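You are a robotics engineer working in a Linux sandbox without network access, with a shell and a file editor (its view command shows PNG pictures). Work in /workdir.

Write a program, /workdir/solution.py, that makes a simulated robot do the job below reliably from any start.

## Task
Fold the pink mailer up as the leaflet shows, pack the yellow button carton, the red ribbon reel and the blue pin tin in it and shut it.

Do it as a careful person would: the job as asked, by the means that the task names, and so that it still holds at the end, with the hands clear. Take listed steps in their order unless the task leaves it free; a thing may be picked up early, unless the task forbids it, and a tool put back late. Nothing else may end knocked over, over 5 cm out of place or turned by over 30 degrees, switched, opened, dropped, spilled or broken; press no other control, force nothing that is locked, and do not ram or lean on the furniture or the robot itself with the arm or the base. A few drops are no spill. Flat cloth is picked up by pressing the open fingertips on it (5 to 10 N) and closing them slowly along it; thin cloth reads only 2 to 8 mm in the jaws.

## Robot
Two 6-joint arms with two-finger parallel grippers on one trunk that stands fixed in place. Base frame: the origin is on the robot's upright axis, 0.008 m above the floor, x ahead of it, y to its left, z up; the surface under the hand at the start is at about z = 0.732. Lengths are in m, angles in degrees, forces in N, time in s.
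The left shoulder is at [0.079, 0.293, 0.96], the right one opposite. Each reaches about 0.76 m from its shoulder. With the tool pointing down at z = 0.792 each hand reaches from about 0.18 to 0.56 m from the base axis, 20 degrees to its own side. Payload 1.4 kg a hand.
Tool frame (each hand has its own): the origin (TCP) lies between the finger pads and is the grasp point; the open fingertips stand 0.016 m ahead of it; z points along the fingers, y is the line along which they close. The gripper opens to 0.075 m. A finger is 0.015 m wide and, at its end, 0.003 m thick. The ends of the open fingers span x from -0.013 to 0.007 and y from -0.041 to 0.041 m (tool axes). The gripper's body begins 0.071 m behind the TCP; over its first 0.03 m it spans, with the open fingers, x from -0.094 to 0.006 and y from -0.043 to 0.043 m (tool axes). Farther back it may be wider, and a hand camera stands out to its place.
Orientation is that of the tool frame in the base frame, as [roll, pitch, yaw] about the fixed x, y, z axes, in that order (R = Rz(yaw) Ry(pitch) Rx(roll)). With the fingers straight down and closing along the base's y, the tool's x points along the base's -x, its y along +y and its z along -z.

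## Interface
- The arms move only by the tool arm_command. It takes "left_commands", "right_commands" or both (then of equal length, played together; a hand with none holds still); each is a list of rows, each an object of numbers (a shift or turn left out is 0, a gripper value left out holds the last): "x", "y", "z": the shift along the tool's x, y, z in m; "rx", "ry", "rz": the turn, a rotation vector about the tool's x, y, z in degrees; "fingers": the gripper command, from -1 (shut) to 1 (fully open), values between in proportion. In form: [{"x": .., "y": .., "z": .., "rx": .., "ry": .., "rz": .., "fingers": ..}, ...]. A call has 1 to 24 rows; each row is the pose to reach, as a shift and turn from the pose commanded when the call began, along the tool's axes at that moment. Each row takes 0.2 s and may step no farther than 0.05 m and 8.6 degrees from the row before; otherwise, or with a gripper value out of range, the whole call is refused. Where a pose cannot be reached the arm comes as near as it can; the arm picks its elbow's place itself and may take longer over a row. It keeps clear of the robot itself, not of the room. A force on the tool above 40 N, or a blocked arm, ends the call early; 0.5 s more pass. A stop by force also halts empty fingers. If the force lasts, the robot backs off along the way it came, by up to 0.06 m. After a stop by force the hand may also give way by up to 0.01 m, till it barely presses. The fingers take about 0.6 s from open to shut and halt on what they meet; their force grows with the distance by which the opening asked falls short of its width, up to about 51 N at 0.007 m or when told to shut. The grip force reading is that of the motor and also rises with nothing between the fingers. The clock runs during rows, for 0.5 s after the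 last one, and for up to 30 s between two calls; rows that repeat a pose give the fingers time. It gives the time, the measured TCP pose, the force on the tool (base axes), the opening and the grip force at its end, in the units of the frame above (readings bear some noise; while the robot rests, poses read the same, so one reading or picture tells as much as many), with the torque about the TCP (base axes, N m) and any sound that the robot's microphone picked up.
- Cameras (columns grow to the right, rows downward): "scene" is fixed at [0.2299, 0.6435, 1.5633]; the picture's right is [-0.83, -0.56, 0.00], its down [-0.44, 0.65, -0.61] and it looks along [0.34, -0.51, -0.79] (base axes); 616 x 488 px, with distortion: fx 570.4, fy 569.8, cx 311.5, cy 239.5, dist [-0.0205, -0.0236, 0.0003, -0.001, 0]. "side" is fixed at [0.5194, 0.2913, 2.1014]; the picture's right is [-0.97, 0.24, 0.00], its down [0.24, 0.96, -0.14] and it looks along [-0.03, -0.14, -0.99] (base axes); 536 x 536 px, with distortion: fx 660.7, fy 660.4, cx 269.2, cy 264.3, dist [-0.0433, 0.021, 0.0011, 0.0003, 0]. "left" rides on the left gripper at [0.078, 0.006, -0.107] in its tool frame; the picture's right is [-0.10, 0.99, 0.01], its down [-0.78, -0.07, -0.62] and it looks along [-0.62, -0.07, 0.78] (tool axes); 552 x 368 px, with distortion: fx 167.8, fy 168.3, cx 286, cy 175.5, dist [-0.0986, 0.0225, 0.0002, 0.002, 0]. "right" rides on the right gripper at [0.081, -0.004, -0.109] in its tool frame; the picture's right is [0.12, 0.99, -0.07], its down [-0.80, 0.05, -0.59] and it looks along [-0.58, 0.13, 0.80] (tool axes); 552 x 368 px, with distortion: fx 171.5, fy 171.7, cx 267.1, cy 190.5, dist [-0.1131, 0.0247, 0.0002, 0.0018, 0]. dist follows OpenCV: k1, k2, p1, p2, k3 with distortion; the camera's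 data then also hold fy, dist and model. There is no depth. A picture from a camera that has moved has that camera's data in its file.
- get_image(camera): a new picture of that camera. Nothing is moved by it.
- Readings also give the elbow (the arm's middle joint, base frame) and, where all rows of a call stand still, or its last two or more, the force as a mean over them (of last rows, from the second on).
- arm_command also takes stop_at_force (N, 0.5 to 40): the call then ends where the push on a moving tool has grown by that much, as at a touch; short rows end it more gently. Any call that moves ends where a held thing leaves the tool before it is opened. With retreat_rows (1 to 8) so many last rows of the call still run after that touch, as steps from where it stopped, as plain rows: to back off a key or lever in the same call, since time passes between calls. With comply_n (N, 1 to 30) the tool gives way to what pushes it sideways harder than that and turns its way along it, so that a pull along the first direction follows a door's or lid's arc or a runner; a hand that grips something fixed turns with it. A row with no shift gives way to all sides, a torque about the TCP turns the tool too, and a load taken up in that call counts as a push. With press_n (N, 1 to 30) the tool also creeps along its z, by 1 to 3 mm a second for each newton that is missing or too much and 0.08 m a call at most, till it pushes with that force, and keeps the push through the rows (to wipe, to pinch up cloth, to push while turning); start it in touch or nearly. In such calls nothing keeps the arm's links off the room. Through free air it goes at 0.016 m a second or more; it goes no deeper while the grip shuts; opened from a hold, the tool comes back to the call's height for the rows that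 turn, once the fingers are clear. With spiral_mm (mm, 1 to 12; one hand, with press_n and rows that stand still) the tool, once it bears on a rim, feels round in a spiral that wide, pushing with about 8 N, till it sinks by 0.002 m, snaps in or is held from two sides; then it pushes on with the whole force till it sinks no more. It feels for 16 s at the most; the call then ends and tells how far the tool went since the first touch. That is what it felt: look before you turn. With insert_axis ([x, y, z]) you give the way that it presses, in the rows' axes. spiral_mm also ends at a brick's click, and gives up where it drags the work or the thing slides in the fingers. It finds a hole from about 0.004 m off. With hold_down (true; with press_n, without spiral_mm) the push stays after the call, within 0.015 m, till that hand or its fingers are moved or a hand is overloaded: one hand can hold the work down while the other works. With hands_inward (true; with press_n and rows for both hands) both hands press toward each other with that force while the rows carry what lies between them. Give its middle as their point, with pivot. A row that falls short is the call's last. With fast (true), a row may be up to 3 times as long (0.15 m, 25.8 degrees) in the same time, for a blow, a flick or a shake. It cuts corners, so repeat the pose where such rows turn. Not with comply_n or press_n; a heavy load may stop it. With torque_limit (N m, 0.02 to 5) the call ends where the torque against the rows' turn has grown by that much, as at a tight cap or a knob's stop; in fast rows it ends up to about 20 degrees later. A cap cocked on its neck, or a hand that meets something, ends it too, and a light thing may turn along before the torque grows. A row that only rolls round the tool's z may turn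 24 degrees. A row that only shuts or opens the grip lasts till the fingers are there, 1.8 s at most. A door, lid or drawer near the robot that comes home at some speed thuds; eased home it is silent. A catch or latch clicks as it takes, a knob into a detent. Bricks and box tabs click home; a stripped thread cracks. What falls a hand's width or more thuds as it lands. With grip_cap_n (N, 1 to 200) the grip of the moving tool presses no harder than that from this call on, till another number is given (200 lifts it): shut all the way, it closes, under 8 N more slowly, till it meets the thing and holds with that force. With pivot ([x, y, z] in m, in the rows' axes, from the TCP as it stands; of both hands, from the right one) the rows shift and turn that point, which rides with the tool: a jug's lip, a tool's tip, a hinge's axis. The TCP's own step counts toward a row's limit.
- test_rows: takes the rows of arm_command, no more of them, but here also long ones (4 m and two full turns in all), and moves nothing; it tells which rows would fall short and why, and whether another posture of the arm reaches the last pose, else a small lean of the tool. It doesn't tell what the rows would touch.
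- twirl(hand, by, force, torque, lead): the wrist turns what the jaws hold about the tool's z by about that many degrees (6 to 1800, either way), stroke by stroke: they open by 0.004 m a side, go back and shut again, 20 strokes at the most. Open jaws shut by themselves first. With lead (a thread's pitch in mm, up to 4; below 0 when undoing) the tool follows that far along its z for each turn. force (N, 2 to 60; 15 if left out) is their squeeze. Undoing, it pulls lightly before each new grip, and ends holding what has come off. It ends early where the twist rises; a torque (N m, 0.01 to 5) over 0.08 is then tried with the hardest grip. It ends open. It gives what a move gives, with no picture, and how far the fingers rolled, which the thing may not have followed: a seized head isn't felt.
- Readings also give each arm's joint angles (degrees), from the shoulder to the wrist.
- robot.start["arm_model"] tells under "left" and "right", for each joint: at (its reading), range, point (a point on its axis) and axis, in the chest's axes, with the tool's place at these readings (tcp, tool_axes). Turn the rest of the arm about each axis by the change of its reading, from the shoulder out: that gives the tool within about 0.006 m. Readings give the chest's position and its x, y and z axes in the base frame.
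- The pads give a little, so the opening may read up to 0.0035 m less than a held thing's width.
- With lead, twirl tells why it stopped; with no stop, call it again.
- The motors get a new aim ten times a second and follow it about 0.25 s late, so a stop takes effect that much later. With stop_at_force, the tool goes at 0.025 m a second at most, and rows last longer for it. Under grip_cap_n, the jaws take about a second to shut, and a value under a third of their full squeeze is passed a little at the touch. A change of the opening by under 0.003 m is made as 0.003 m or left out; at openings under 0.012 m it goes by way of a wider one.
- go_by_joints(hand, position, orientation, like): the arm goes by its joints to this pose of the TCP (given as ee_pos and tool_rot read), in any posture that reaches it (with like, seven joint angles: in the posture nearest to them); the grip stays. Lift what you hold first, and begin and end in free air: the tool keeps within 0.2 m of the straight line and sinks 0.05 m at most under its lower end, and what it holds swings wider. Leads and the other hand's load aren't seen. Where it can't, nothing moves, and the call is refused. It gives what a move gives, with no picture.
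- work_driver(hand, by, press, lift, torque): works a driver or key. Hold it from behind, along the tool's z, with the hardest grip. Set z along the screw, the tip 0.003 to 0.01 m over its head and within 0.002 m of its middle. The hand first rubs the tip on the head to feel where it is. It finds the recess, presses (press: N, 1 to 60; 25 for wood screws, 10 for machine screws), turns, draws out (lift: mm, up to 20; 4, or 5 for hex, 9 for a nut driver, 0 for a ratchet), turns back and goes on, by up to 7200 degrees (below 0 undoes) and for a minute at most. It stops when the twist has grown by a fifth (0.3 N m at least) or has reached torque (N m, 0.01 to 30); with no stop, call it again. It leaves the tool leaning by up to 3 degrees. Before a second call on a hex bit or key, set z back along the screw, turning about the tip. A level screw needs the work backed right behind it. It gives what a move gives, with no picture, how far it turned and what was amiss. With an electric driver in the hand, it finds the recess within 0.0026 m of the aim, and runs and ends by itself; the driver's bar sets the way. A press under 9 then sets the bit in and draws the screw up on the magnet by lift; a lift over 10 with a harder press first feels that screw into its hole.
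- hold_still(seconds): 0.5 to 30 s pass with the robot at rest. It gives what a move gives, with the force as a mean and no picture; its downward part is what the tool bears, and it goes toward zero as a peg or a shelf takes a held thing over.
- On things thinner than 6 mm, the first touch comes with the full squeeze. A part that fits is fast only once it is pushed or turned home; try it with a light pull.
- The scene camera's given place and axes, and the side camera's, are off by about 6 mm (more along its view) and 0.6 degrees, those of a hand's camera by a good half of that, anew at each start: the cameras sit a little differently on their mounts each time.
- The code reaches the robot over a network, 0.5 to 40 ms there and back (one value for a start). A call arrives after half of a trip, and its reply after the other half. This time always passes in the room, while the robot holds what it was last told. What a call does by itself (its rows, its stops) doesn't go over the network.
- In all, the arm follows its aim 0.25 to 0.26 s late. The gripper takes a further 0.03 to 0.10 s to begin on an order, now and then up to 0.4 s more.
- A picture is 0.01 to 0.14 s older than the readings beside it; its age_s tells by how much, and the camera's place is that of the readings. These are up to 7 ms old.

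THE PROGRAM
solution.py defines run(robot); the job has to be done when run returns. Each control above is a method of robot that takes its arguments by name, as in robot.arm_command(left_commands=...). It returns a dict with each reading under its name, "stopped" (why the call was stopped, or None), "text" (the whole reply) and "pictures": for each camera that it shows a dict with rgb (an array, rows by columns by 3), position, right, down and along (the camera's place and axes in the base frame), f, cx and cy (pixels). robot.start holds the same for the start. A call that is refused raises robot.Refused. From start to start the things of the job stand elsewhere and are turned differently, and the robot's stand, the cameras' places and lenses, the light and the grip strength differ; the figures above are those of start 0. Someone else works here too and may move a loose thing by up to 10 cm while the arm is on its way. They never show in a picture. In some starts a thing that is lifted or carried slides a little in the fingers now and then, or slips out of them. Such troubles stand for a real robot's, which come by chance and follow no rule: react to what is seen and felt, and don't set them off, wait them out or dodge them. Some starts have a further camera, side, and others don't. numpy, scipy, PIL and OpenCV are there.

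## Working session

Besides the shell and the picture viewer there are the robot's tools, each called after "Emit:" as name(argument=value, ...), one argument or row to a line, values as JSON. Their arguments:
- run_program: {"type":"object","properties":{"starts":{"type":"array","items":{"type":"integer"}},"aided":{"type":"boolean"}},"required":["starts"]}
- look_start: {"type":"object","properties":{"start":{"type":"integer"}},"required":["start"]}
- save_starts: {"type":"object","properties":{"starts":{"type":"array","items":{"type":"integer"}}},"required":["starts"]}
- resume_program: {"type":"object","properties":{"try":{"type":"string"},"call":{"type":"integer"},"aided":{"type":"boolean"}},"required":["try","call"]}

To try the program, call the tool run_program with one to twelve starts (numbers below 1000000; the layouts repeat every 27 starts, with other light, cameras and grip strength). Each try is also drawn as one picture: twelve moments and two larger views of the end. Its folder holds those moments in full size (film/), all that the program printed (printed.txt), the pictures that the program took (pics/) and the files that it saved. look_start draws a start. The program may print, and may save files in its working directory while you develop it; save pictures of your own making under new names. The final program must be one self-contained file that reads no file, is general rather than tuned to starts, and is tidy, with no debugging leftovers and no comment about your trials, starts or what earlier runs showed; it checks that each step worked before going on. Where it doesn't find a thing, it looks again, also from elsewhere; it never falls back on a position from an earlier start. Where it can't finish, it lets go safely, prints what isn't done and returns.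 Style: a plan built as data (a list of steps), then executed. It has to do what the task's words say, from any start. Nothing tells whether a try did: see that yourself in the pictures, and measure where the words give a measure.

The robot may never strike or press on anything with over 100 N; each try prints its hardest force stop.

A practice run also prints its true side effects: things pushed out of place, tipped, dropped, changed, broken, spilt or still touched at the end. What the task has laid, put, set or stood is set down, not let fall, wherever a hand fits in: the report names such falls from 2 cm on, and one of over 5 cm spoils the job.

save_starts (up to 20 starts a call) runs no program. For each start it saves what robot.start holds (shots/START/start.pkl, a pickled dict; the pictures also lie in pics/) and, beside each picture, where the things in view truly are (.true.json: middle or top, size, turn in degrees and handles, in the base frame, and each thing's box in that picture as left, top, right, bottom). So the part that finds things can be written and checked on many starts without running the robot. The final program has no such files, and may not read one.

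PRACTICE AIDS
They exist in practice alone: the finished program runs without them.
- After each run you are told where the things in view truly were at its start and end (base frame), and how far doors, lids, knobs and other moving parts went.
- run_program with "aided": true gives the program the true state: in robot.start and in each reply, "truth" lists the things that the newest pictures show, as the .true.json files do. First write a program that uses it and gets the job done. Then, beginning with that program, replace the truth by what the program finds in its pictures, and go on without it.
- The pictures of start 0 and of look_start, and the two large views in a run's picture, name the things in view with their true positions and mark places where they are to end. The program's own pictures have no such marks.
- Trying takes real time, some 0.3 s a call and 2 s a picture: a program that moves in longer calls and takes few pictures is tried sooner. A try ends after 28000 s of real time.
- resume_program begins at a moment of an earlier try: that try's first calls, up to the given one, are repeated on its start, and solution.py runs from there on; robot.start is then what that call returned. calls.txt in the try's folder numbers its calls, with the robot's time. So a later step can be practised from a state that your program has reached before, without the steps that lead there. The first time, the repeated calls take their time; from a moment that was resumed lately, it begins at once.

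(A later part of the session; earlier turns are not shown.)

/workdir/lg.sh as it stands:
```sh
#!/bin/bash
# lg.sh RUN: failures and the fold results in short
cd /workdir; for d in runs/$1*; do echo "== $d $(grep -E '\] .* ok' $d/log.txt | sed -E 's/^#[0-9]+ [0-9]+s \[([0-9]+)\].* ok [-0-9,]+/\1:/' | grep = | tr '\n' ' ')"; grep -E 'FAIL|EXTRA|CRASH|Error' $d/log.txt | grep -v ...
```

```bash
cd /workdir && cp -r src tmp/src134 && ./lg.sh 134
```

```text
== runs/134_start62 2: front=19 3: front=81 4: front=89 5: front=91 back=26 lid=4 6: front=77 7: front=74 back=82 Lbear=-11 8: back=72 Lbear=85 
#145 114s [1] slide_blank  FAIL the blank did not slide all the way 363,215,11
#317 214s EXTRA {'stopped in row 14 (left hand)': 'the held thing left the tool; the commanded pose is now the measured one'}
#318 214s [5] lift_back right FAIL OutOfReach('row 1 steps farther than a row can; nothing moved')['lift_back:112', 'go:137', 'play:47'] 357,217,24 front=79 back=12
#484 366s [9] fold_ear left front FAIL OutOfReach("left hand would fall short: row 10 (row 10: the arm would meet the robot's body; short by 0.006 m and 1.0 degrees; no c
#519 385s [9] fold_ear left front FAIL OutOfReach("left hand would fall short: row 10 (row 10: the arm would meet the robot's body; short by 0.006 m and 1.0 degrees; no c
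#554 405s [9] fold_ear left front FAIL OutOfReach("left hand would fall short: row 10 (row 10: the arm would meet the robot's body; short by 0.004 m and 1.0 degrees; no c
#589 424s [9] fold_ear left front FAIL OutOfReach("left hand would fall short: row 10 (row 10: the arm would meet the robot's body; short by 0.004 m and 1.0 degrees; no c
== runs/134_start74 2: front=22 3: front=82 4: front=88 5: back=30 7: front=80 back=84 Lbear=-14 8: back=72 Lbear=86 9: front=72 Lfear=85 10: Rbear=85 11: Rfear=88 12: front=89 13: Rinner=99 Rtop=80 Rbear=90 Router=90 back=88 14: Rinner=86 Rtop=93 16: Lfear=90 Louter=90 Ltop=81 Linner=98 Lbear=90 17: Ltop=93 Linner=86 25: Rwing=78 26: Lwing=91 27: tuck=58 24: tuck=89 
#145 116s [1] slide_blank  FAIL the blank did not slide all the way 399,171,-6
#197 146s [2] lift_front left FAIL the front crease stands at 4 degrees 393,171,2 front=5
#822 595s EXTRA {'stopped in row 1 (left hand)': 'the held thing left the tool; the commanded pose is now the measured one'}
#1328 1002s [28] shut_lid right FAIL ('caught')['shut_lid:157', 'lower_lid:111', 'lower:97'] 386,41,-4 Rwing=74 lid=23 tuck=137
#1447 1079s [28] shut_lid right FAIL OutOfReach('right hand would fall short: row 1 (row 1: the arm would meet the other arm; short by 0.012 m and 5.0 degrees; another po
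#1524 1128s [28] shut_lid right FAIL OutOfReach('right hand would fall short: row 1 (row 1: the arm would meet the other arm; short by 0.009 m and 4.0 degrees; another po
#1640 1201s [28] shut_lid right FAIL ('caught')['shut_lid:157', 'lower_lid:111', 'lower:97'] 345,54,-12 lid=23 tuck=148
#1753 1275s [28] shut_lid right FAIL OutOfReach('right hand would fall short: row 1 (row 1: the arm would meet the other arm; short by 0.009 m and 3.0 degrees; another po
#1830 1324s [28] shut_lid right FAIL OutOfReach('right hand would fall short: row 1 (row 1: the arm would meet the other arm; short by 0.019 m and 9.0 degrees; another po
== runs/134_start75 2: front=16 3: front=85 Lfear=-8 Rfear=-8 4: front=89 5: back=30 7: front=80 back=83 Lbear=-12 8: back=74 Lbear=84 9: front=72 Lfear=87 10: Rbear=89 11: Rfear=88 12: front=90 13: Rinner=93 Rtop=86 Router=90 back=88 14: Rinner=86 Rtop=93 16: Louter=90 Ltop=85 Linner=94 Lbear=90 17: Ltop=93 Linner=86 25: Rwing=78 26: Lwing=88 27: tuck=59 
#171 127s [2] lift_front left FAIL the front crease stands at 7 degrees 469,87,4 front=7
#1255 912s [28] shut_lid right FAIL OutOfReach('right hand would fall short: row 1 (row 1: the arm would meet the other arm; short by 0.014 m and 3.0 degrees; no clear po
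#1332 959s [28] shut_lid right FAIL OutOfReach('right hand would fall short: row 1 (row 1: the arm would meet the other arm; short by 0.018 m and 5.0 degrees; another pos
#1406 1005s EXTRA {'right hand out of reach, approached as far as the arm can': 'row 1 (row 1: the arm would meet the other arm; short by 0.012 m and 5.0 degrees)'}
#1406 1005s [28] shut_lid right FAIL ('a hand was held up on its way')['shut_lid:157', 'lower_lid:104', 'lower:97'] 418,6,-7 lid=22 tuck=120
#1519 1074s [28] shut_lid right FAIL ('caught')['shut_lid:157', 'lower_lid:111', 'lower:97'] 383,5,-17 lid=23 Rwing=74 tuck=142
#1626 1141s [28] shut_lid right FAIL OutOfReach('right hand would fall short: row 1 (row 1: the arm would meet the other arm; short by 0.011 m and 2.0 degrees; no clear p
#1701 1191s [28] shut_lid right FAIL OutOfReach('right hand would fall short: row 1 (row 1: the arm would meet the other arm; short by 0.008 m and 2.0 degrees; no clear p
== runs/134_start76 2: front=26 3: front=81 4: front=89 5: back=30 7: front=79 Rbear=-6 back=85 Lbear=-17 8: back=76 Lbear=86 9: front=69 Lfear=87 10: Rbear=83 11: Rfear=90 front=72 12: front=90 13: Router=90 Rtop=81 Rinner=99 Rbear=90 back=88 14: Rtop=93 Rinner=86 16: Lfear=90 Louter=90 Linner=90 Ltop=90 Lbear=90 17: Linner=86 Ltop=93 25: Rwing=77 26: Lwing=90 27: tuck=59 
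#147 116s [1] slide_blank  FAIL the blank did not slide all the way 375,163,3
#200 146s [2] lift_front left FAIL the front crease stands at 9 degrees 379,173,10 front=9
#1026 761s [21] pack right FAIL ('the fingers do not get down beside the blue pin tin')['pack:204'] 388,17,-6
#1361 1008s [28] shut_lid right FAIL ('caught')['shut_lid:157', 'lower_lid:111', 'lower:97'] 365,17,-4 Rwing=72 lid=23 tuck=146
#1384 1030s [24] make_room right FAIL OutOfReach("left hand would fall short: row 2, 3, 4, 5, 6 (row 2: the arm would meet the robot's body; short by 0.016 m and 1.0 degr
#1402 1048s EXTRA {'left hand out of reach, approached as far as the arm can': "row 11 (row 11: the arm would meet the robot's body; short by 0.003 m and 1.0 degrees)"}
#1402 1048s [24] make_room right FAIL ('a hand was held up on its way')['hold:24', 'swing:161', 'play:58'] 291,-51,29
#1414 1052s [24] make_room right FAIL OutOfReach("left hand would fall short: row 4 (row 4: the arm would meet the robot's body; short by 0.024 m and 3.0 degrees; no clea
#1426 1059s [24] make_room right FAIL OutOfReach("left hand would fall short: row 4 (row 4: the arm would meet the robot's body; short by 0.026 m and 3.0 degrees; no clea
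== runs/134_start84 2: front=19 3: front=82 4: front=89 5: back=28 7: back=84 Lbear=-17 Rbear=-6 front=80 8: back=73 Lbear=77 9: back=69 front=71 Lfear=87 10: back=76 Rbear=86 11: front=74 Rfear=86 12: front=90 13: back=88 Rbear=90 Router=90 Rinner=98 Rtop=81 Rfear=90 14: Rinner=86 Rtop=93 16: Lbear=90 Louter=90 Ltop=88 Linner=91 Lfear=90 17: Ltop=92 Linner=88 25: lid=-2 Rwing=87 26: Lwing=91 27: tuck=59 28: lid=92 tuck=88 
#163 124s EXTRA {'stopped in row 2 (left hand)': 'the force on the tool passed its limit at 40 N (the readings are from after the stop); the commanded pose is now the mea
#163 124s [2] lift_front left FAIL ('stopped in row 2 (left hand): the force on the tool passed its limit at 40 N (the readings are from after the stop); the commanded po
#1156 859s [25] fold_wing right FAIL the right wing crease stands at 58 degrees 392,25,-3 lid=-12 Rwing=57
== runs/134_start87 2: front=17 3: front=82 4: front=89 5: back=28 7: front=81 back=85 Rbear=-8 Lbear=-8 8: back=75 Lbear=84 9: front=73 Lfear=87 10: Rbear=82 11: Rfear=86 12: front=89 13: Rfear=90 Router=90 Rtop=84 Rinner=95 back=88 Rbear=90 14: Rtop=93 Rinner=86 16: Lfear=90 Louter=90 Ltop=87 Linner=92 Lbear=90 17: Ltop=93 25: Rwing=77 26: Lwing=86 27: tuck=59 
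#145 110s [1] slide_blank  FAIL the blank did not slide all the way 464,108,6
#899 618s [19] pack right FAIL the yellow button carton had to be moved first 435,58,3 Linner=86
#1318 950s [28] shut_lid right FAIL ('a hand was held up on its way')['shut_lid:157', 'lower_lid:111', 'lower:97'] 419,15,-7 lid=23 Rwing=73 tuck=141
#1446 1039s EXTRA {'stopped in row 1 (right hand)': 'the held thing left the tool; the commanded pose is now the measured one'}
#1460 1045s [28] shut_lid right FAIL ('caught')['shut_lid:157', 'lower_lid:111', 'lower:97'] 392,15,-12 lid=23 tuck=142
#1608 1141s [28] shut_lid right FAIL ('caught')['shut_lid:157', 'lower_lid:111', 'lower:97'] 403,17,-5 lid=23 tuck=143
#1758 1236s [28] shut_lid right FAIL ('a hand was held up on its way')['shut_lid:157', 'lower_lid:111', 'lower:97'] 397,19,-8 lid=23 tuck=138
#1770 1249s EXTRA {'heard': 'thud, thud, thud, thud'}
#1780 1257s [] raise_lid right FAIL ('the mailer is not in sight')['hold:34', 'check:102', 'look:95'] 397,19,-8
#1802 1276s [] raise_lid right FAIL ('the mailer is not in sight')['hold:34', 'check:102', 'look:95'] 397,19,-8
#1824 1294s [] raise_lid right FAIL ('the mailer is not in sight')['hold:34', 'check:102', 'look:95'] 397,19,-8
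#1846 1313s [] raise_lid right FAIL ('the mailer is not in sight')['hold:34', 'check:102', 'look:95'] 397,19,-8
11:38
```

```bash
cd /workdir && cat src/e_hand.py src/f_job.py src/z_plan.py
```

```text
from d_vision import *


# ---------------------------------------------------------------- moving a hand

ROW_TIME = .2
ROW_KEYS = ('x', 'y', 'z', 'rx', 'ry', 'rz', 'fingers')
TRUNK = np.array([(x, y, 832, 20) for x in (110, 150) for y in range(-400, 401, 25)])


def leaning(yaw, pitch, lean):
    """Tool axes. At yaw 0 the jaws close along v and the camera is toward the robot; at yaw -90
    it is outward. Pitch tips the wrist toward the robot, lean tips it outward."""
    return rot(Y, -pitch) @ rot(X, -lean) @ rot(Z, yaw) @ np.diag([-1, 1, -1])


@dataclass(eq=False)
class Way:
    """A pose of the fingertips, their gap, and the force (N) and torque (N m) to exert there."""
    place: tuple
    axes: np.ndarray
    gap: float = 0
    force: tuple = (0, 0, 0)
    torque: tuple = (0, 0, 0)

    def but(self, shift=0, **changes):
        return replace(self, place=np.add(self.place, shift), **changes)

    def back(self, distance):
        """Drawn back along the fingers, exerting nothing."""
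        return Way(self.place - distance * self.axes[:, 2], self.axes, self.gap)

    def turned(self, by, about):
        return replace(self, place=about + rotation(by) @ (self.place - about), axes=rotation(by) @ self.axes)


def one_finger(place, axes, gap, toward, force=0 * Z, torque=0 * Z):
    """The pose with one fingertip at the place and the other on the given side of it."""
    half = np.sign(axes[:, 1] @ toward) * axes[:, 1] * gap / 2
    return Way(place + half, axes, gap, force, cross(force, half) / 1000 + torque)


PARK = Way((0, 190, 130), leaning(0, 20, 20))


class Hand(Arm):
    """Drives a soft arm: the joints are sent past their aim by as much as they will lag."""

    def __init__(self, job, side):
        super().__init__(job.robot.start, side)
        self.job, self.side, self.sign = job, side, 1 if side == 'left' else -1
        self.mirror = np.diag([1, self.sign, 1])
        self.sent, self.in_step = tool_pose(job.robot.start, side), True
        self.goal, self.readings, self.gap, self.width = self.home, self.home, 75, 75
        self.running, self.load, self.bias = np.zeros((3, 6))
        self.holding = None

    @property
    def other(self):
        return self.job.hands[OTHER[self.side]]

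    @property
    def angles(self):
        return self.readings + self.errors['play'] * self.running

    @property
    def lag(self):
        return norm(self.true(self.goal)[0] - self.true(self.angles)[0])

    @property
    def frame(self):
        return rot(Z, self.job.frame.yaw) @ self.mirror

    def in_room(self, way):
        return self.job.frame.origin + self.frame @ way.place, self.frame @ way.axes @ self.mirror

    def from_room(self, tip, axes, gap=0):
        return Way((tip - self.job.frame.origin) @ self.frame, self.frame.T @ axes @ self.mirror, gap)

    def here(self):
        return self.from_room(*self.true(self.goal)[:2], self.gap)

    def posture(self, way):
        """The joint angles that come nearest to a pose, and by how much they miss it."""
        tip, axes = self.in_room(way)
        starts = (np.r_[self.home[:5], roll] for roll in (0, -90, 90))
        return min((self.solve(tip, axes, start) for start in starts), key=lambda found: found[1])

    def rows(self, track):
        """The command for a track of (joint angles, gap, further angles that bear the load)."""
        start, start_axes = self.sent
        rows = []
        for (goal, self.gap, self.load), (coming, _, _) in zip(track, track[1:] + track[-1:]):
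            self.running, self.goal = np.clip(self.running + (goal - self.goal) / .15, -1, 1), goal
            haste = (coming - goal) * (0, 0, 0, .8, .6, .6)
            aim = goal + self.load + self.lead(goal, self.running) + haste
            tip, axes, _, _ = self.chain(np.clip(aim, *self.limits + [[.5], [-.5]]))
            self.sent = tip - TIP * axes[:, 2], axes
            row = np.r_[(self.sent[0] - start) @ start_axes / 1000, turn(start_axes.T @ axes),
                        np.clip(self.gap / 37.5 - 1, -1, 1)]
            rows.append(dict(zip(ROW_KEYS, row.tolist())))
        return rows

    def reach(self, tip, axes, angles):
        angles, miss = self.solve(tip, axes, angles)
        if miss > 10:
            raise OutOfReach(f'the {self.side} hand cannot reach that far')
        return angles

    def bearing(self, way, angles):
        """How far the joints must be sent past their aim to exert a pose's force and torque."""
        tip, _, pivots, spindles = self.true(angles)
        moments = cross(tip - pivots, self.frame @ way.force) / 1000 + self.sign * self.frame @ way.torque
        return dot(moments, spindles) / STIFFNESS + self.bias

    def track(self, ways, speed=50, spin=35, keep=False):
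        """Straight lines through the poses. keep: the bias that was learnt goes on."""
        self.bias = self.bias * keep
        (tip, axes, _, _), angles, gap, load = self.true(self.goal), self.goal, self.gap, self.load
        track = []
        for way in ways:
            end, end_axes = self.in_room(way)
            swing = turn(end_axes @ axes.T)
            time = max(norm(end - tip) / speed, norm(swing) / spin, abs(way.gap - gap) / 100,
                       abs(self.reach(end, end_axes, angles) - angles)[2] / 40,
                       norm(self.bearing(way, angles) - load) / 45)
            shares = np.linspace(0, 1, int(time / ROW_TIME) + 2)[1:]
            path = [angles := self.reach(tip + s * (end - tip), rotation(s * swing) @ axes, angles)
                    for s in shares]
            end_load = self.bearing(way, angles)
            track += [(step, gap + s * (way.gap - gap), load + s * (end_load - load))
                      for step, s in zip(path, shares)]
            tip, axes, gap, load = end, end_axes, way.gap, end_load
        return track

    def go(self, *ways, grip=None, **how):
        self.job.play({self: self.track(ways, **how)}, grip)

    def swing(self, way):
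        """Through free air to a pose, curving round the mailer, the other arm and the trunk."""
        (tip, axes), start = self.in_room(way), self.true(self.goal)[0]
        change = self.reach(tip, axes, self.posture(way)[0]) - self.goal
        rods = self.other.rods(self.other.angles, self.other.width)
        balls = np.vstack([TRUNK, self.job.mailer.balls()] + [
            np.c_[rods[:, :3] * s + rods[:, 3:6] * (1 - s), rods[:, 6]] for s in np.linspace(0, 1, 6)])

        def path(bulge, shares):
            for s in shares:
                angles = self.goal + s * change
                place = start + s * (tip - start) + np.sin(np.pi * s) * self.frame @ bulge
                yield self.solve(place, self.true(angles)[1], angles)[0]

        def risk(bulge):
            return norm(bulge) + sum(max(0, 25 - clearance(self.rods(angles, way.gap), balls)) ** 2
                                     for angles in path(bulge, np.arange(.1, 1, .115)))

        bulge = 0 * Z if risk(0 * Z) < 50 else min(product((0, -50), (0, 60), (0, 60)), key=risk)
        count = max(*abs(change) / (6, 6, 6, 7, 7, 9), norm(tip - start) / 35) + norm(bulge) / 25 + 3
        shares = (1 - np.cos(np.linspace(0, np.pi, int(count))[1:])) / 2
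        self.bias = 0 * self.bias
        self.job.play({self: [(angles, self.gap + s * (way.gap - self.gap), (1 - s) * self.load)
                              for angles, s in zip(path(bulge, shares), shares)]})

    def creep(self, way):
        """Comes to a pose with every joint running one way, and takes out the lag on the way."""
        end = self.reach(*self.in_room(way), self.goal)
        change, run_up = end - self.goal, np.array([.4, .4, .4, .8, .8, .8])
        far = end - np.sign(change) * np.maximum(abs(change), 2.5 * run_up)
        near = end - np.sign(change) * np.maximum(.35 * abs(change), run_up)
        path = np.r_[np.linspace(self.goal, far, 3)[1:], np.linspace(far, near, 6)[1:]]
        self.job.play({self: [(angles, way.gap, 0 * end) for angles in path]})
        self.bias = np.clip(self.goal - self.angles, -2 * run_up, 2 * run_up)
        self.job.play({self: [(near + s * (end - near), way.gap, s * self.bias) for s in (.25, .5, .75, 1)]})

    def follow(self, ways, limit=12, within=5, grip=None):
        """Goes from pose to pose against a load, leaning in by as much as the fingertips lag."""
        for way in ways:
            for _ in range(4):
                self.go(way, speed=60, keep=True, grip=grip)
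                lag, (tip, _, pivots, spindles) = self.goal - self.angles, self.true(self.angles)
                give = np.hstack([cross(spindles, tip - pivots), 50 * spindles]) / 1000 / STIFFNESS[:, None]
                if norm(np.linalg.lstsq(give, self.load + lag, rcond=.02)[0][:3]) > limit:
                    raise Trouble(f'the {self.side} hand is caught on something')
                self.bias = self.bias + .6 * lag
                if self.lag < within:
                    break
                self.running = np.clip(self.running + lag / .3, -1, 1)

    def press(self, way, force):
        self.go(way, *(way.but(force=-share * force * Z) for share in (.3, .65, 1)))
        self.running = 0 * self.running
        self.job.play({self: [(self.goal, self.gap, self.load)]})

    def park(self):
        if norm(self.here().place - PARK.place) > 15:
            self.swing(PARK)
        if not self.in_step:
            self.job.take(self.job.robot.go_by_joints(
                hand=self.side, position=(self.sent[0] / 1000).tolist(),
                orientation=Rotation.from_matrix(self.sent[1]).as_euler('xyz', degrees=True).tolist()))
            self.in_step = True

    def let_go(self):
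        """Stops pushing, opens the jaws unless they are shut on nothing, backs off and parks."""
        self.goal, self.load = self.angles, self.goal + self.load - self.angles
        here = self.here()
        free = here.but(gap=min(self.width + 30, 75) if self.width > 1 else 0)
        self.holding = None
        self.go(here, here, free)
        with suppress(OutOfReach):
            self.go(free.back(50).but(50 * Z), speed=100)
        self.park()
from e_hand import *


# ---------------------------------------------------------------- the robot and what it knows

class Job:
    """Both hands, the cameras, and the mailer as it was last seen."""

    def __init__(self, robot):
        self.robot = robot
        self.hands = {side: Hand(self, side) for side in HANDS}
        self.poses = {name: pose_of(picture) for name, picture in robot.start['pictures'].items()}
        self.casts = dict.fromkeys(self.poses, 0)
        self.mailer = self.frame = self.spot = self.table = None
        self.loose = set()      # the creases that are broken in and free to swing
        self.fallen = set()     # the things that have slipped, and are to be set down anew
        self.clicks = 0         # heard since a side wall was last raised
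        self.misses = 0         # the failed tries of the step at hand

    def take(self, reply):
        for side, hand in self.hands.items():
            hand.readings = np.array(reply[f'{side}_joint angles'])[JOINTS]
            hand.width = 1000 * reply[f'{side}_grip_width']
        self.clicks += str(reply.get('heard')).count('click')
        return reply

    def wait(self, seconds):
        self.take(self.robot.hold_still(seconds=seconds))

    def command(self, tracks, grip):
        before = {hand: dict(vars(hand)) for hand in tracks}
        rows = {f'{hand.side}_commands': hand.rows(track) for hand, track in tracks.items()}
        try:
            if 'fall short' in (verdict := self.robot.test_rows(**rows)['text']):
                raise Trouble(verdict)
            return self.take(self.robot.arm_command(**rows, fast=True, **{'grip_cap_n': grip} if grip else {}))
        except (Trouble, self.robot.Refused) as refusal:
            for hand, state in before.items():
                vars(hand).update(state)
            raise OutOfReach(str(refusal)) from refusal

    def play(self, tracks, grip=None):
        """Runs the hands' tracks together."""
        count, done = max(map(len, tracks.values())), 0
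        tracks = {hand: track + track[-1:] * (count - len(track)) for hand, track in tracks.items()}
        while done < count:
            reply = self.command({hand: track[done:done + 24] for hand, track in tracks.items()}, grip)
            stopped = reply['stopped'] or ''
            halted = [hand for side, hand in self.hands.items()
                      if stopped or f'{side} hand out of reach' in reply['text']]
            for hand in halted:
                tracks.setdefault(hand, [(hand.goal, hand.gap, hand.load)] * count)
                hand.sent, hand.in_step = tool_pose(reply, hand.side), False
                hand.goal, hand.load = hand.angles, 0 * hand.load
            if 'left the tool' in stopped:
                done += int(stopped.split()[3]) - 1
            elif halted or max(hand.lag for hand in tracks) > 35:
                raise Trouble(stopped or 'a hand was held up on its way')
            else:
                done += 24

    def view(self, name, slack=None):
        picture = self.robot.get_image(camera=name)['pictures'][name]
        rods = np.vstack([hand.rods(hand.angles, hand.width)[2 * (side == name):]
                          for side, hand in self.hands.items()])
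        if name in self.hands:
            pose, usual = self.hands[name].camera(self.hands[name].angles), (.4, 1.2)
        else:
            pose, usual = self.poses[name], (.02, .3)
        return View(picture, pose, slack or usual, rods, self.casts[name])

    def expect(self, folds):
        self.mailer = self.mailer.folded(folds)
        self.loose |= set(folds)

    def settle(self, folds):
        self.mailer = self.mailer.folded(folds)
        self.loose -= set(folds)

    def look(self, *in_doubt):
        """Finds the mailer anew, and tries all angles for the folds that are in doubt."""
        views = [self.view(name) for name in self.poses]
        slack = np.r_[10, 10, 5, [4 * (name in self.loose) for name in self.mailer.folds]]

        def recognise(mailer):
            mailer, quality, _ = fit(mailer, views, slack, (16, 10, 6, 4, 2))
            for name in in_doubt:
                mailer, quality, _ = fit(scan_fold(mailer, views, name), views, slack, (10, 6, 4, 2))
            return mailer, quality

        found = recognise(self.mailer)
        if found[1] < .6:
            found = max(found, recognise(scan_place(self.mailer, views, 120, 36)), key=lambda f: f[1])
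        if found[1] < .35:
            raise Trouble('the mailer is not in sight')
        self.mailer = self.frame = found[0]
        return views

    def check(self, margin=12):
        """Looks once more just before a touch, in case the mailer has been moved."""
        before = self.frame
        self.look()
        if self.frame.apart(before) > margin:
            raise Trouble('the mailer has been moved')
from j_lid import *


# ---------------------------------------------------------------- the plan

@dataclass
class Step:
    """what: in words. hold: how the other hand holds the mailer. goal: fold -> its least angle."""
    what: str
    action: callable
    side: str = None
    details: tuple = ()
    hold: Way = None
    goal: dict = field(default_factory=dict)
    tries: int = 4


def side_steps(side):
    folded = {f'{side} outer': 80}
    return [Step(f'make room for the {side} wall', make_room, side, (FOR_SIDE_WALL[side],), CLAMP),
            Step(f'roll the {side} wall over', roll_side, side, hold=CLAMP, goal=folded),
            Step(f'lock the {side} wall', lock_side, side, hold=CLAMP, goal=folded)]


PLAN = [
    Step('find the mailer', calibrate),
    Step('slide the blank within reach', slide_blank, tries=5),
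    Step('lift the front wall off the table', lift_front, 'left', goal={'front': 10}, tries=14),
    Step('fold the front wall up', fold_front, 'right', hold=ON_BASE, goal={'front': 70}),
    Step('make room for the back wall', make_room, 'right', (FOR_BACK_WALL,), CLAMP),
    Step('lift the back wall off the table', lift_back, 'right', hold=CLAMP, goal={'back': 15}),
    Step('make room for the ears', make_room, 'right', (FOR_EARS,), CLAMP),
    Step('fold the back wall up', fold_back, 'left', hold=ON_FLAP, goal={'back': 70}),
    *(Step(f'fold the {side} {wall} ear in', fold_ear, side, (wall,), ON_FLAP, {f'{side} {wall} ear': 72})
      for side in HANDS for wall in ('back', 'front')),
    *side_steps('right'),
    *side_steps('left'),
    Step('move the box between the arms', make_room, 'left', (FOR_PACKING,), CLAMP),
    *(Step(f'pack the {thing.name}', pack, 'right', (thing, leeway), tries=8)
      for thing, leeway in zip(THINGS, (14, 14, np.inf))),
    *(Step(f'see that the {thing.name} still lies right', pack, 'right', (thing, np.inf)) for thing in THINGS[:-1]),
    Step('make room for the lid', make_room, 'right', (FOR_LID,), CLAMP),
    *(Step(f'fold the {side} lid wing in', fold_wing, side, (overfold,), CLAMP, {f'{side} wing': 76})
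      for side, overfold in (('right', 147), ('left', 151))),
    Step('bend the tuck flap', bend_tuck, 'left', hold=CLAMP, goal={'tuck': 45}),
    Step('shut the lid', shut_lid, 'right', goal={'lid': 82}, tries=6),
]
REOPEN = Step('open the lid again', raise_lid, 'right', hold=BESIDE_LID)
FOLDS = list(dict.fromkeys(name for step in PLAN for name in step.goal))
MENDABLE = fold_front, fold_back, fold_ear, roll_side, fold_wing, bend_tuck


def shortfall(job, step, leeway=0):
    """What is amiss with the step's folds, in words; None if nothing is."""
    for name, least in step.goal.items():
        if job.mailer.folds[name] < least - leeway:
            return f'the {name} crease stands at {job.mailer.folds[name]:.0f} degrees'
    return None


def attempt(job, step):
    if not step.side:
        return step.action(job)
    hand = job.hands[step.side]
    if step.hold is not ON_FLAP:
        hold(hand, None)
    hold(hand.other, step.hold)
    hold(hand, None)
    if not step.hold:
        hand.other.park()
    job.loose |= set(step.goal)
    return step.action(hand, *step.details) or shortfall(job, step)


def clear_hands(job):
    for hand in sorted(job.hands.values(), key=lambda hand: hand.holding is not None):
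        with suppress(Trouble):
            hand.let_go()


def repairs(job, done):
    """The steps to do again: those whose folds have come undone, and the placing of a shifted mailer."""
    if not done or not job.spot or tucked(job.mailer):
        return []
    shifted = job.mailer.apart(job.spot) > 50
    placing = [step for step in done if shifted and step.action in (slide_blank, make_room)][-1:]
    if job.mailer.folds['lid'] > 20:
        return [REOPEN, *placing, done[-1]] if done[-1].action is bend_tuck else []
    return [step for step in done if step.action in MENDABLE and shortfall(job, step, 18)] + placing


def carry_out(job, step, done=()):
    """Tries a step till it is seen to have worked. Gives what was amiss last, or None."""
    for misses in range(step.tries):
        job.misses = misses
        try:
            amiss = attempt(job, step)
        except Trouble as trouble:
            amiss = str(trouble)
            clear_hands(job)
        if not amiss:
            return None
        print(f'{step.what}: {amiss}')
        if job.spot:
            with suppress(Trouble):
                job.look(*(name for name in FOLDS if name in job.loose))
        if misses + 1 < step.tries and any(carry_out(job, repair) for repair in repairs(job, done)):
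            break
    return amiss


def run(robot):
    job = Job(robot)
    for number, step in enumerate(PLAN):
        if carry_out(job, step, PLAN[:number]):
            clear_hands(job)
            print('Not done:', '; '.join(left.what for left in PLAN[number:]))
            return
    print('The mailer is folded, packed and shut.')
```

```bash
cd /workdir && grep -E '\[2[3-8]\]' runs/134_start74/log.txt | cut -c1-200; grep -E '\[2[3-8]\]' runs/134_start75/log.txt | cut -c1-200|head -8; ls runs | tail -40
```

```text
#1071 814s [23] pack right ok 387,83,0
#1095 839s [24] make_room right ok 383,47,3
#1136 866s [25] fold_wing right ok 388,48,4 Rwing=78
#1205 910s [26] fold_wing left ok 388,46,3 Lwing=91
#1222 936s [27] bend_tuck left ok 392,43,2 tuck=58
#1328 1002s [28] shut_lid right FAIL Trouble('the right hand is caught on something')['shut_lid:157', 'lower_lid:111', 'lower:97'] 386,41,-4 Rwing=74 lid=23 tuck=137
#1368 1034s [24] make_room right ok 382,44,2
#1447 1079s [28] shut_lid right FAIL OutOfReach('right hand would fall short: row 1 (row 1: the arm would meet the other arm; short by 0.012 m and 5.0 degrees; another posture of the arm ['shut_lid:15
#1524 1128s [28] shut_lid right FAIL OutOfReach('right hand would fall short: row 1 (row 1: the arm would meet the other arm; short by 0.009 m and 4.0 degrees; another posture of the arm ['shut_lid:15
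#1640 1201s [28] shut_lid right FAIL Trouble('the right hand is caught on something')['shut_lid:157', 'lower_lid:111', 'lower:97'] 345,54,-12 lid=23 tuck=148
#1680 1233s [24] make_room right ok 382,48,2 tuck=89
#1753 1275s [28] shut_lid right FAIL OutOfReach('right hand would fall short: row 1 (row 1: the arm would meet the other arm; short by 0.009 m and 3.0 degrees; another posture of the arm ['shut_lid:15
#1830 1324s [28] shut_lid right FAIL OutOfReach('right hand would fall short: row 1 (row 1: the arm would meet the other arm; short by 0.019 m and 9.0 degrees; another posture of the arm ['shut_lid:15
#1029 753s [23] pack right ok 420,38,-1
#1053 775s [24] make_room right ok 414,13,-0
#1104 804s [25] fold_wing right ok 420,13,2 Rwing=78
#1177 848s [26] fold_wing left ok 421,12,2 Lwing=88
#1194 873s [27] bend_tuck left ok 425,9,0 tuck=59
#1255 912s [28] shut_lid right FAIL OutOfReach('right hand would fall short: row 1 (row 1: the arm would meet the other arm; short by 0.014 m and 3.0 degrees; no clear posture reaches th['shut_lid:157
#1332 959s [28] shut_lid right FAIL OutOfReach('right hand would fall short: row 1 (row 1: the arm would meet the other arm; short by 0.018 m and 5.0 degrees; another posture of the arm ['shut_lid:157
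#1406 1005s [28] shut_lid right FAIL Trouble('a hand was held up on its way')['shut_lid:157', 'lower_lid:104', 'lower:97'] 418,6,-7 lid=22 tuck=120
121_start37
122_start37
123_start37
124_start37
125_start37
126_start37
127_start37
128_start37
129_start37
130_start37
131_start54
131_start55
131_start56
131_start59
131_start60
131_start63
131_start64
131_start66
132_start57
132_start58
132_start60
132_start61
132_start62
132_start65
132_start66
132_start67
133_start62
133_start68
133_start69
133_start72
133_start73
133_start84
133_start87
133_start93
134_start62
134_start74
134_start75
134_start76
134_start84
134_start87
```

```bash
cd /workdir && cat src/g_survey.py | sed -n 1,200p; cat src/hooks.py
```

```text
from f_job import *


# ---------------------------------------------------------------- getting to know the place

FIRST_GUESS = Mailer(np.array([400., 130., 740.]), 0)

# Poses like those of the work, from which a hand's camera sights the blank: u, v, w, yaw, pitch, lean.
SIGHTS = [(0, 130, 190, 0, 0, 0), (-10, 90, 110, 0, 25, 0), (0, 140, 95, 0, 20, 38),
          (-50, 120, 100, 55, 10, 30), (60, 110, 100, 60, -5, 30), (20, 80, 130, 70, 25, 50),
          (90, 40, 150, 0, 25, 40), (30, 20, 100, 0, 0, 35), (-30, 20, 130, -90, -15, 25),
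          (-50, 40, 100, -90, 0, 8), (60, 90, 100, -90, 5, 0), (50, 100, 110, -70, 45, 0),
          (40, 60, 170, -90, 50, 50), (0, 0, 120, -90, 10, 55), (-60, 30, 95, -90, 20, 35),
          (-20, 150, 130, -45, 10, 10)]
FAR_SIGHTS = {'left': [],
              'right': [(150, 260, 120, -30, 35, 0), (60, 330, 100, 50, 20, 0), (0, 300, 130, 0, 10, 0)]}


def find_blank(job):
    """Finds the flat blank. From here on it is the measure of the room, and of the colours."""
    views = [job.view(name, (4, 10) if name in HANDS else (.6, 8)) for name in job.poses]
    guess = scan_place(FIRST_GUESS, views, 180, 66)
    mailer, quality, _ = fit(guess, views, np.r_[30, 30, 10, np.zeros(16)], (40, 30, 20, 12, 8, 4, 2))
    if quality < .5:
        job.frame = FIRST_GUESS
        raise Trouble('the blank is not in sight')
    job.mailer = job.frame = mailer
    points = mailer.place(BLANK.panel_at(BLANK.inside), BLANK.inside)
    for name, view in zip(job.poses, views):
        colour, plain = view.colours(points)
        if plain.sum() > 15:
            job.casts[name] = .7 * (np.median(colour[plain], axis=0) - (.25, .08, 0)) * (1, 1, 0)


def sight(job, name, slack):
    """A view with its camera's pose taken from the blank, and how firm that is; None if in doubt."""
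    view = job.view(name, slack)
    _, quality, firm = fit(job.mailer, [view], np.zeros(19), (40, 28, 18, 10, 6, 4, 2, 2))
    return view, firm if quality > .6 else None


def calibrate(job):
    """Learns where the hands and all cameras truly are, and where the table is free."""
    find_blank(job)
    blank, views = job.mailer, []
    job.frame = Mailer(np.clip(blank.origin, (370, 60, 0), (410, 120, np.inf)), 0)
    for hand in reversed(job.hands.values()):
        hand.swing(PARK.but((0, 50, 60)))
    for side, hand in job.hands.items():
        sights, poses = [], SIGHTS + FAR_SIGHTS[side]
        for pose in poses:
            hand.swing(Way(pose[:3], leaning(*pose[3:]), 75))
            view, firm = sight(job, side, (4, 20))
            if firm is not None:
                doubt = np.linalg.inv(firm + .01 * np.eye(6)) + np.diag(np.repeat([.18, .7], 3) ** 2)
                weights = np.linalg.cholesky(np.linalg.inv(doubt)).T
                sights.append((hand.readings, hand.running, view.axes, view.eye, weights))
                views.append(view)
                hand.calibrate(sights)
        if len(sights) < len(poses) / 2 or hand.calibrate(sights) > 2:
            raise Trouble(f'what the {side} camera saw does not agree')
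        hand.swing(PARK.but((0, 50, 60)))
    for name in job.poses.keys() - HANDS:
        view, firm = sight(job, name, (.8, 12))
        if firm is None:
            del job.poses[name]
        else:
            job.poses[name] = view.axes, view.eye
            views.append(view)
    job.table, job.frame = Table(blank, views), blank
    job.check(4)


class Table:
    """Maps of how far each place is from the table's front edge, from the things that stand on it,
    and from these together with what juts out from them at the height of a hand's body."""
    CELL, CORNER, SIZE = 6, np.array([100, -450]), (130, 190)

    def __init__(self, blank, views):
        cells = np.indices(self.SIZE).reshape(2, -1).T * self.CELL + self.CORNER
        points = np.c_[cells, np.full(len(cells), blank.origin[2])]
        under = BLANK.panel_at((points - blank.origin) @ rot(Z, blank.yaw)) < 255
        colour, plain = map(np.array, zip(*(view.colours(points) for view in views)))
        hue = np.ma.median(np.ma.array(colour[..., :2], mask=np.dstack([~plain] * 2)), axis=0).filled(1)
        usual = np.median(hue[self.grown(under, 4).ravel() & ~under], axis=0)

        def like_top(hue):
            return (norm(hue - usual, axis=1) < .2) & (hue @ usual > .62 * usual @ usual)

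        bare = self.grown(~self.grown(~like_top(hue), 1), 1)
        solid = self.grown(~self.grown(self.grown(under, 1) | bare, 1), 2)
        _, parts = cv2.connectedComponents(np.uint8(~solid))
        free = self.grown(parts == self.at(parts, blank.origin), 1)
        hull = cv2.convexHull(cv2.findNonZero(np.uint8(free & bare)))
        top = cv2.fillConvexPoly(np.zeros(self.SIZE, np.uint8), hull, 1)
        x, y = cells.T.reshape(2, *self.SIZE)
        beside = abs(y[0] - blank.origin[1]) < 200
        self.to_edge = x - np.polyval(np.polyfit(y[0, beside], x[top.argmax(0), 0][beside], 1), y)
        self.to_things = self.depth(free | (self.to_edge < 20))
        seen_through = sum(plain & like_top(colour[:, :2])
                           for colour, plain in (view.colours(points + 110 * Z) for view in views))
        jutting = self.grown(~self.grown(seen_through > 0, 1), 1) & (self.to_things < 70)
        self.to_eaves = self.depth((self.to_things > 0) & ~jutting)

    def grown(self, cells, count):
        return cv2.dilate(np.uint8(cells).reshape(self.SIZE), np.ones((3, 3)), iterations=count) > 0

    def depth(self, cells):
        """How far inside the cells each place is; below 0 outside them."""
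        inside, outside = (cv2.distanceTransform(np.uint8(part), cv2.DIST_L2, 5) for part in (cells, ~cells))
        return self.CELL * (inside - outside - cells + .5)

    def at(self, cells, points):
        index = np.clip((points[..., :2] - self.CORNER) / self.CELL + .5, 0, np.subtract(self.SIZE, 1))
        return cells[tuple(np.moveaxis(index.astype(int), -1, 0))]

    def best_spot(self, mailer, needs):
        """Where the mailer stands on the table, clear of all else, and meets the needs best."""
        shape = replace(mailer, origin=0 * Z, yaw=0).balls()[:, :3]
        base, shape = shape[(abs(shape) < (125, 95, 3)).all(1)], shape[shape[:, 2] < 80]
        room, headroom = np.array(needs.room), np.reshape(needs.headroom, (-1, 3))

        def gaps(chart, points, spot):
            return self.at(chart, points @ rot(Z, spot[2]).T + spot)

        def cost(spot):
            x, y, yaw = spot
            halfway = np.add(spot, (*mailer.origin[:2], mailer.yaw)) / 2
            clear = gaps(self.to_things, shape, spot).min()
            lacks = np.r_[(20 - clear) / 4, 6 - clear, (6 - gaps(self.to_things, shape, halfway).min()) / 2,
                          (4 - gaps(self.to_edge, base, spot).min()) / 2, (needs.least_x - x) / 2,
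                          (room[:, 2] - gaps(self.to_things, room, spot)) / 6,
                          (headroom[:, 2] - gaps(self.to_eaves, headroom, spot)) / 8]
            return norm(np.r_[(x - 385) / 10, (y - needs.y) / 30, (yaw - y / 25) / 3, np.maximum(lacks, 0)])

        x, y, yaw = min(product(range(350, 471, 6), range(0, 281, 7), range(-12, 28, 3)), key=cost)
        return replace(mailer, origin=np.array([x, y, mailer.origin[2]]), yaw=yaw)


@dataclass
class Needs:
    """What a stage of the work asks of the mailer's place: the least x, the best y, and circles
    (u, v, radius) that the hands need free, on the table and higher up."""
    least_x: float
    y: float
    room: list
    headroom: list = ()


FOR_FRONT_WALL = Needs(382, 90, [(0, 160, 60)])
FOR_BACK_WALL = Needs(350, 90, [(-59, 200, 60), (100, -205, 25)])
FOR_EARS = Needs(370, 90, [(-35, 230, 72), (110, 225, 72)], [(235, 140, 30), (170, 245, 40)])
FOR_SIDE_WALL = {'right': Needs(376, 100, [(-12, -235, 40), (-59, 200, 70)]),
                 'left': Needs(376, 130, [(-90, 310, 65), (20, 310, 65), (-59, -170, 30)])}
FOR_PACKING = Needs(376, 20, [(-45, -80, 65), (45, -80, 70), (-59, 200, 60),
                              *((u, -160, 20) for u in (110, 160, 210, 260))])
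FOR_LID = Needs(382, 20, [(0, 200, 80), (140, 120, 60)], [(165, 285, 40), (210, 140, 15)])


def reaching(hand, place):
    """Shut fingertips at a place in the mailer's frame, leaning as that distance asks."""
    tip = hand.job.frame.origin + hand.frame @ place
    x, y, _ = tip - hand.pivots[0]
    pitch = interp(np.hypot(x, y), (180, 380, 670), (-18, 10, 44))
    return hand.from_room(tip, rot(Z, np.degrees(np.arctan2(y, x))) @ leaning(0, pitch, 0))


def slide_blank(job):
    """Slides the blank to the best spot with a fingertip on each side flap."""
    blank, hands = job.mailer, job.hands.values()
    spot = job.spot = job.table.best_spot(blank, FOR_FRONT_WALL)

    def both(height, push=0):
        job.play({hand: hand.track([reaching(hand, (0, 135, height)).but(force=-push * Z)]) for hand in hands})

    if blank.apart(spot) < 25:
        return
    for hand in hands:
        hand.swing(reaching(hand, (0, 135, 35)))
    job.check()
    both(0)
    both(0, 7)
    ways = {hand: [] for hand in hands}
    for share in np.linspace(0, 1, int(blank.apart(spot) / 20) + 2):
        job.frame = Mailer(blank.origin + share * (spot.origin - blank.origin),
                           blank.yaw + share * (spot.yaw - blank.yaw))
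        for hand in hands:
            ways[hand].append(hand.in_room(reaching(hand, (0, 135, 0))))
    for hand in hands:
        path = [hand.from_room(*pose) for pose in ways[hand]]
        ways[hand] = [b.but(force=2.8 * unit(b.place - a.place) - 7 * Z) for a, b in zip(path, path[1:])]
    job.play({hand: hand.track(ways[hand], speed=35) for hand in hands})
    both(0)
    both(40)
    job.mailer = spot
    job.look()
    if job.mailer.apart(spot) > 25:
        return 'the blank did not slide all the way'
"""development only: logging against the truth, saving, resuming"""
import pickle,glob,time,traceback,sys,copy
import z_plan as Zp
from z_plan import *
import f_job, e_hand
np.set_printoptions(precision=1,suppress=True,linewidth=220)
NAME={'front wall':'front','back wall':'back','tuck flap':'tuck'}
for w in HANDS: NAME.update({f'{w} outer wall':f'{w} outer',f'{w} wall top':f'{w} top',f'{w} inner wall':f'{w} inner',f'{w} lid wing':f'{w} wing'})
def short(k): p=k.split(); return k if len(p)==1 else p[0][0].upper()+(p[1][0]+p[2] if len(p)==3 else p[1])
f0=lambda v,n=0:','.join(f'{x:.{n}f}' for x in v)
class Spy:
    def __init__(s,robot):
        s.r=robot; s.start=robot.start; s.Refused=getattr(robot,'Refused',KeyError); s.n=s.k=0; s.T={}; s.ang={}; s.told={}; s.off=None; s.note(robot.start)
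    def note(s,o):
        if 'clock' in o: s.last=o
        for t in o.get('truth',[]):
            n=t['name'].replace('pink mailer ',''); s.T[n]=t
            if 'now' in t: s.ang[NAME.get(n,n)]=t['now']
    def __getattr__(s,k):
        if k.startswith('__'): raise AttributeError(k)
        def f(**kw):
            o=getattr(s.r,k)(**kw); s.n+=1
            if k=='test_rows':
                if 'short' in o['text']: log('SHORT',o['text'][:130])
                return o
            s.note(o)
            for p in o.get('pictures',{}).values(): p['n']=s.k; s.k+=1
            extra={k:v for k,v in o.items() if k not in s.start and 'allow a turn' not in k and 'mean force' not in k and k not in('stops so far','truth','taken')}
            if extra: log('EXTRA',extra)
            return o
        return f
SPY=None; JOB=None; OVERRIDE=False; SAVE=True
def log(*a): print(f"#{SPY.n} {SPY.last['clock']:.0f}s",*a,file=open('log.txt','a'))
def true_mailer():
    t=SPY.T['pink mailer']; m=Mailer(np.array(t['centre'])*1000,t['yaw']+90).folded(SPY.ang)
    if SPY.off: m=replace(m,origin=to_own(m.origin),yaw=m.yaw+SPY.off[1].yaw-SPY.off[0].yaw)
    return m
def to_own(p): a,b=SPY.off; return b.origin+rot(Z,b.yaw-a.yaw)@(p-a.origin)
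def changes():
    new={k:v for k,v in SPY.ang.items() if abs(v-SPY.told.get(k,0))>(1 if 'top' in k else 2.5)}; SPY.told.update(new); return ' '.join(f'{short(k)}={v:.0f}' for k,v in sorted(new.items()))
_look,_play,_fit,_attempt=Job.look,Job.play,f_job.fit,Zp.attempt
Q=[0]
def fit_(*a): r=_fit(*a); Q[0]=r[1]; return r
f_job.fit=fit_
def slim(v): return dict(picture={k:x for k,x in v.picture.items() if k!='rgb'},pose=v.pose,slack=v.slack,rods=v.rods,cast=v.cast)
def look(job,*scans,**kw):
    before=job.mailer; views=_look(job,*scans,**kw); m=job.mailer; t=None
    if SPY.T:
        if not SPY.off: SPY.off=(true_mailer(),before)
        t=true_mailer(); bad={k:t.folds[k] for k in m.folds if abs(m.folds[k]-t.folds[k])>6}; d=np.r_[(m.origin-t.origin)[:2],m.yaw-t.yaw]
        if bad or abs(d).max()>1.9 or Q[0]<.65: log(f'  look q{Q[0]:.2f}',f0(d,1),*[f'{short(k)} {m.folds[k]:.0f}/{v:.0f}' for k,v in bad.items()])
        if OVERRIDE and bad: job.mailer=job.frame=m.folded(bad)
    if SAVE: pickle.dump(dict(n=SPY.n,views=[slim(v) for v in views],before=before,after=m,true=t,scans=scans,loose=set(job.loose),T=SPY.T,off=SPY.off),open('looks.pkl','ab'))
    return views
def play(job,tracks,grip=None):
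    try: _play(job,tracks,grip)
    finally:
        out=[]
        for h in tracks:
            tip,_,pv,sp=h.true(h.angles); give=np.hstack([cross(sp,tip-pv),50*sp])/1000/STIFFNESS[:,None]; eff=np.linalg.lstsq(give,h.load+h.goal-h.angles,rcond=.02)[0][:3]@h.frame
            out.append(f"{h.side[0]} {f0((tip-job.frame.origin)@h.frame)} e{f0((tip-h.true(h.goal)[0])@h.frame)} f{f0(eff)} g{h.width:.0f}")
        fr=[f for f in traceback.extract_stack() if '/src/' in f.filename and f.filename.split('/')[-1][0] in 'ghij' and 'hooks' not in f.filename]
        c=''
        if SPY.off: t=true_mailer(); c='c'+f0(np.r_[(t.origin-job.frame.origin)@rot(Z,job.frame.yaw),t.yaw-job.frame.yaw])
        print(f"#{SPY.n}",f'{fr[-1].name}:{fr[-1].lineno}' if fr else '-',*out,c,changes(),file=open('moves.txt','a'))
def attempt(job,step):
    a0=dict(SPY.ang); r='?'
    try: r=_attempt(job,step); return r
    except Exception as e: r=repr(e)[:150]+str([f'{f.name}:{f.lineno}' for f in traceback.extract_tb(e.__traceback__) if 'hooks' not in f.filename][1:4]); raise
    finally:
        m=job.mailer
        log(f'[{PLAN.index(step) if step in PLAN else ""}]',step.action.__name__,step.side or '',*[d for d in step.details if isinstance(d,str)],'FAIL '+r if r else 'ok',f0(np.r_[m.origin[:2],m.yaw]) if m else '',*[f'{short(k)}={v:.0f}' for k,v in SPY.ang.items() if abs(v-a0.get(k,0))>2.5])
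Job.look,Job.play,Zp.attempt=look,play,attempt
import g_survey
_gfit,_cal=g_survey.fit,Arm.calibrate
def gfit(*a):
    r=_gfit(*a); v=a[1][-1]; print(f'fit q{r[1]:.2f}',f0(turn(v.axes@v.pose[0].T),1),f0(v.eye-v.pose[1]),file=open('cal.txt','a')); return r
def cal(s,sights): r=_cal(s,sights); print(f'  cal {r:.2f}',file=open('cal.txt','a')); return r
g_survey.fit,Arm.calibrate=gfit,cal
_table=Table.__init__
def table(s,blank,views): pickle.dump((blank,[slim(v) for v in views]),open('table.pkl','wb')); _table(s,blank,views)
Table.__init__=table
def save(job,i):
    r,job.robot=job.robot,None; pickle.dump(dict(job=job,i=i,clock=SPY.last['clock'],spy={k:getattr(SPY,k) for k in('n','T','ang','told','off')},holding={s:[k for k,v in vars(Zp).items() if v is h.holding][0] if h.holding else None for s,h in job.hands.items()}),open('states.pkl','ab')); job.robot=r
def pickles(f):
    f=open(f,'rb')
    while True:
        try: yield pickle.load(f)
        except EOFError: return
def begin(robot,run=None):
    global SPY,JOB
    SPY=Spy(robot)
    if robot.start['clock']<1: JOB=Job(SPY); return JOB,0
    q=np.array(robot.start['left_joint angles'])[JOINTS]
    d=min((d for f in glob.glob(f'/workdir/runs/{run}*/states.pkl') for d in pickles(f)),key=lambda d:abs(d['clock']-robot.start['clock'])+10*abs(d['job'].hands['left'].readings-q).sum())
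    JOB=d['job']; JOB.robot=SPY; vars(JOB).setdefault('fallen',set()); SPY.__dict__.update(d['spy']); SPY.note(robot.start); log('resumed',d['i'],d['clock'],f0(JOB.hands['left'].readings-q,1))
    for s,k in d['holding'].items(): JOB.hands[s].holding=k and vars(Zp)[k]
    return JOB,d['i']
def main(robot,run=None,until=99,override=False,tries=None,plan=None):
    global OVERRIDE; OVERRIDE=override
    job,i=begin(robot,run); t=time.time()
    try:
        for i,step in list(enumerate(PLAN))[i:until] if plan is None else enumerate(plan,i):
            if tries: step.tries=min(step.tries,tries if step.tries<6 else 8)
            if Zp.carry_out(job,step,PLAN[:i]): log('GAVE UP'); break
            save(job,i+1)
    except Exception: log('CRASH',traceback.format_exc()[-700:])
    log('end real %.0f cpu %.0f'%(time.time()-t,time.process_time())); return job
```

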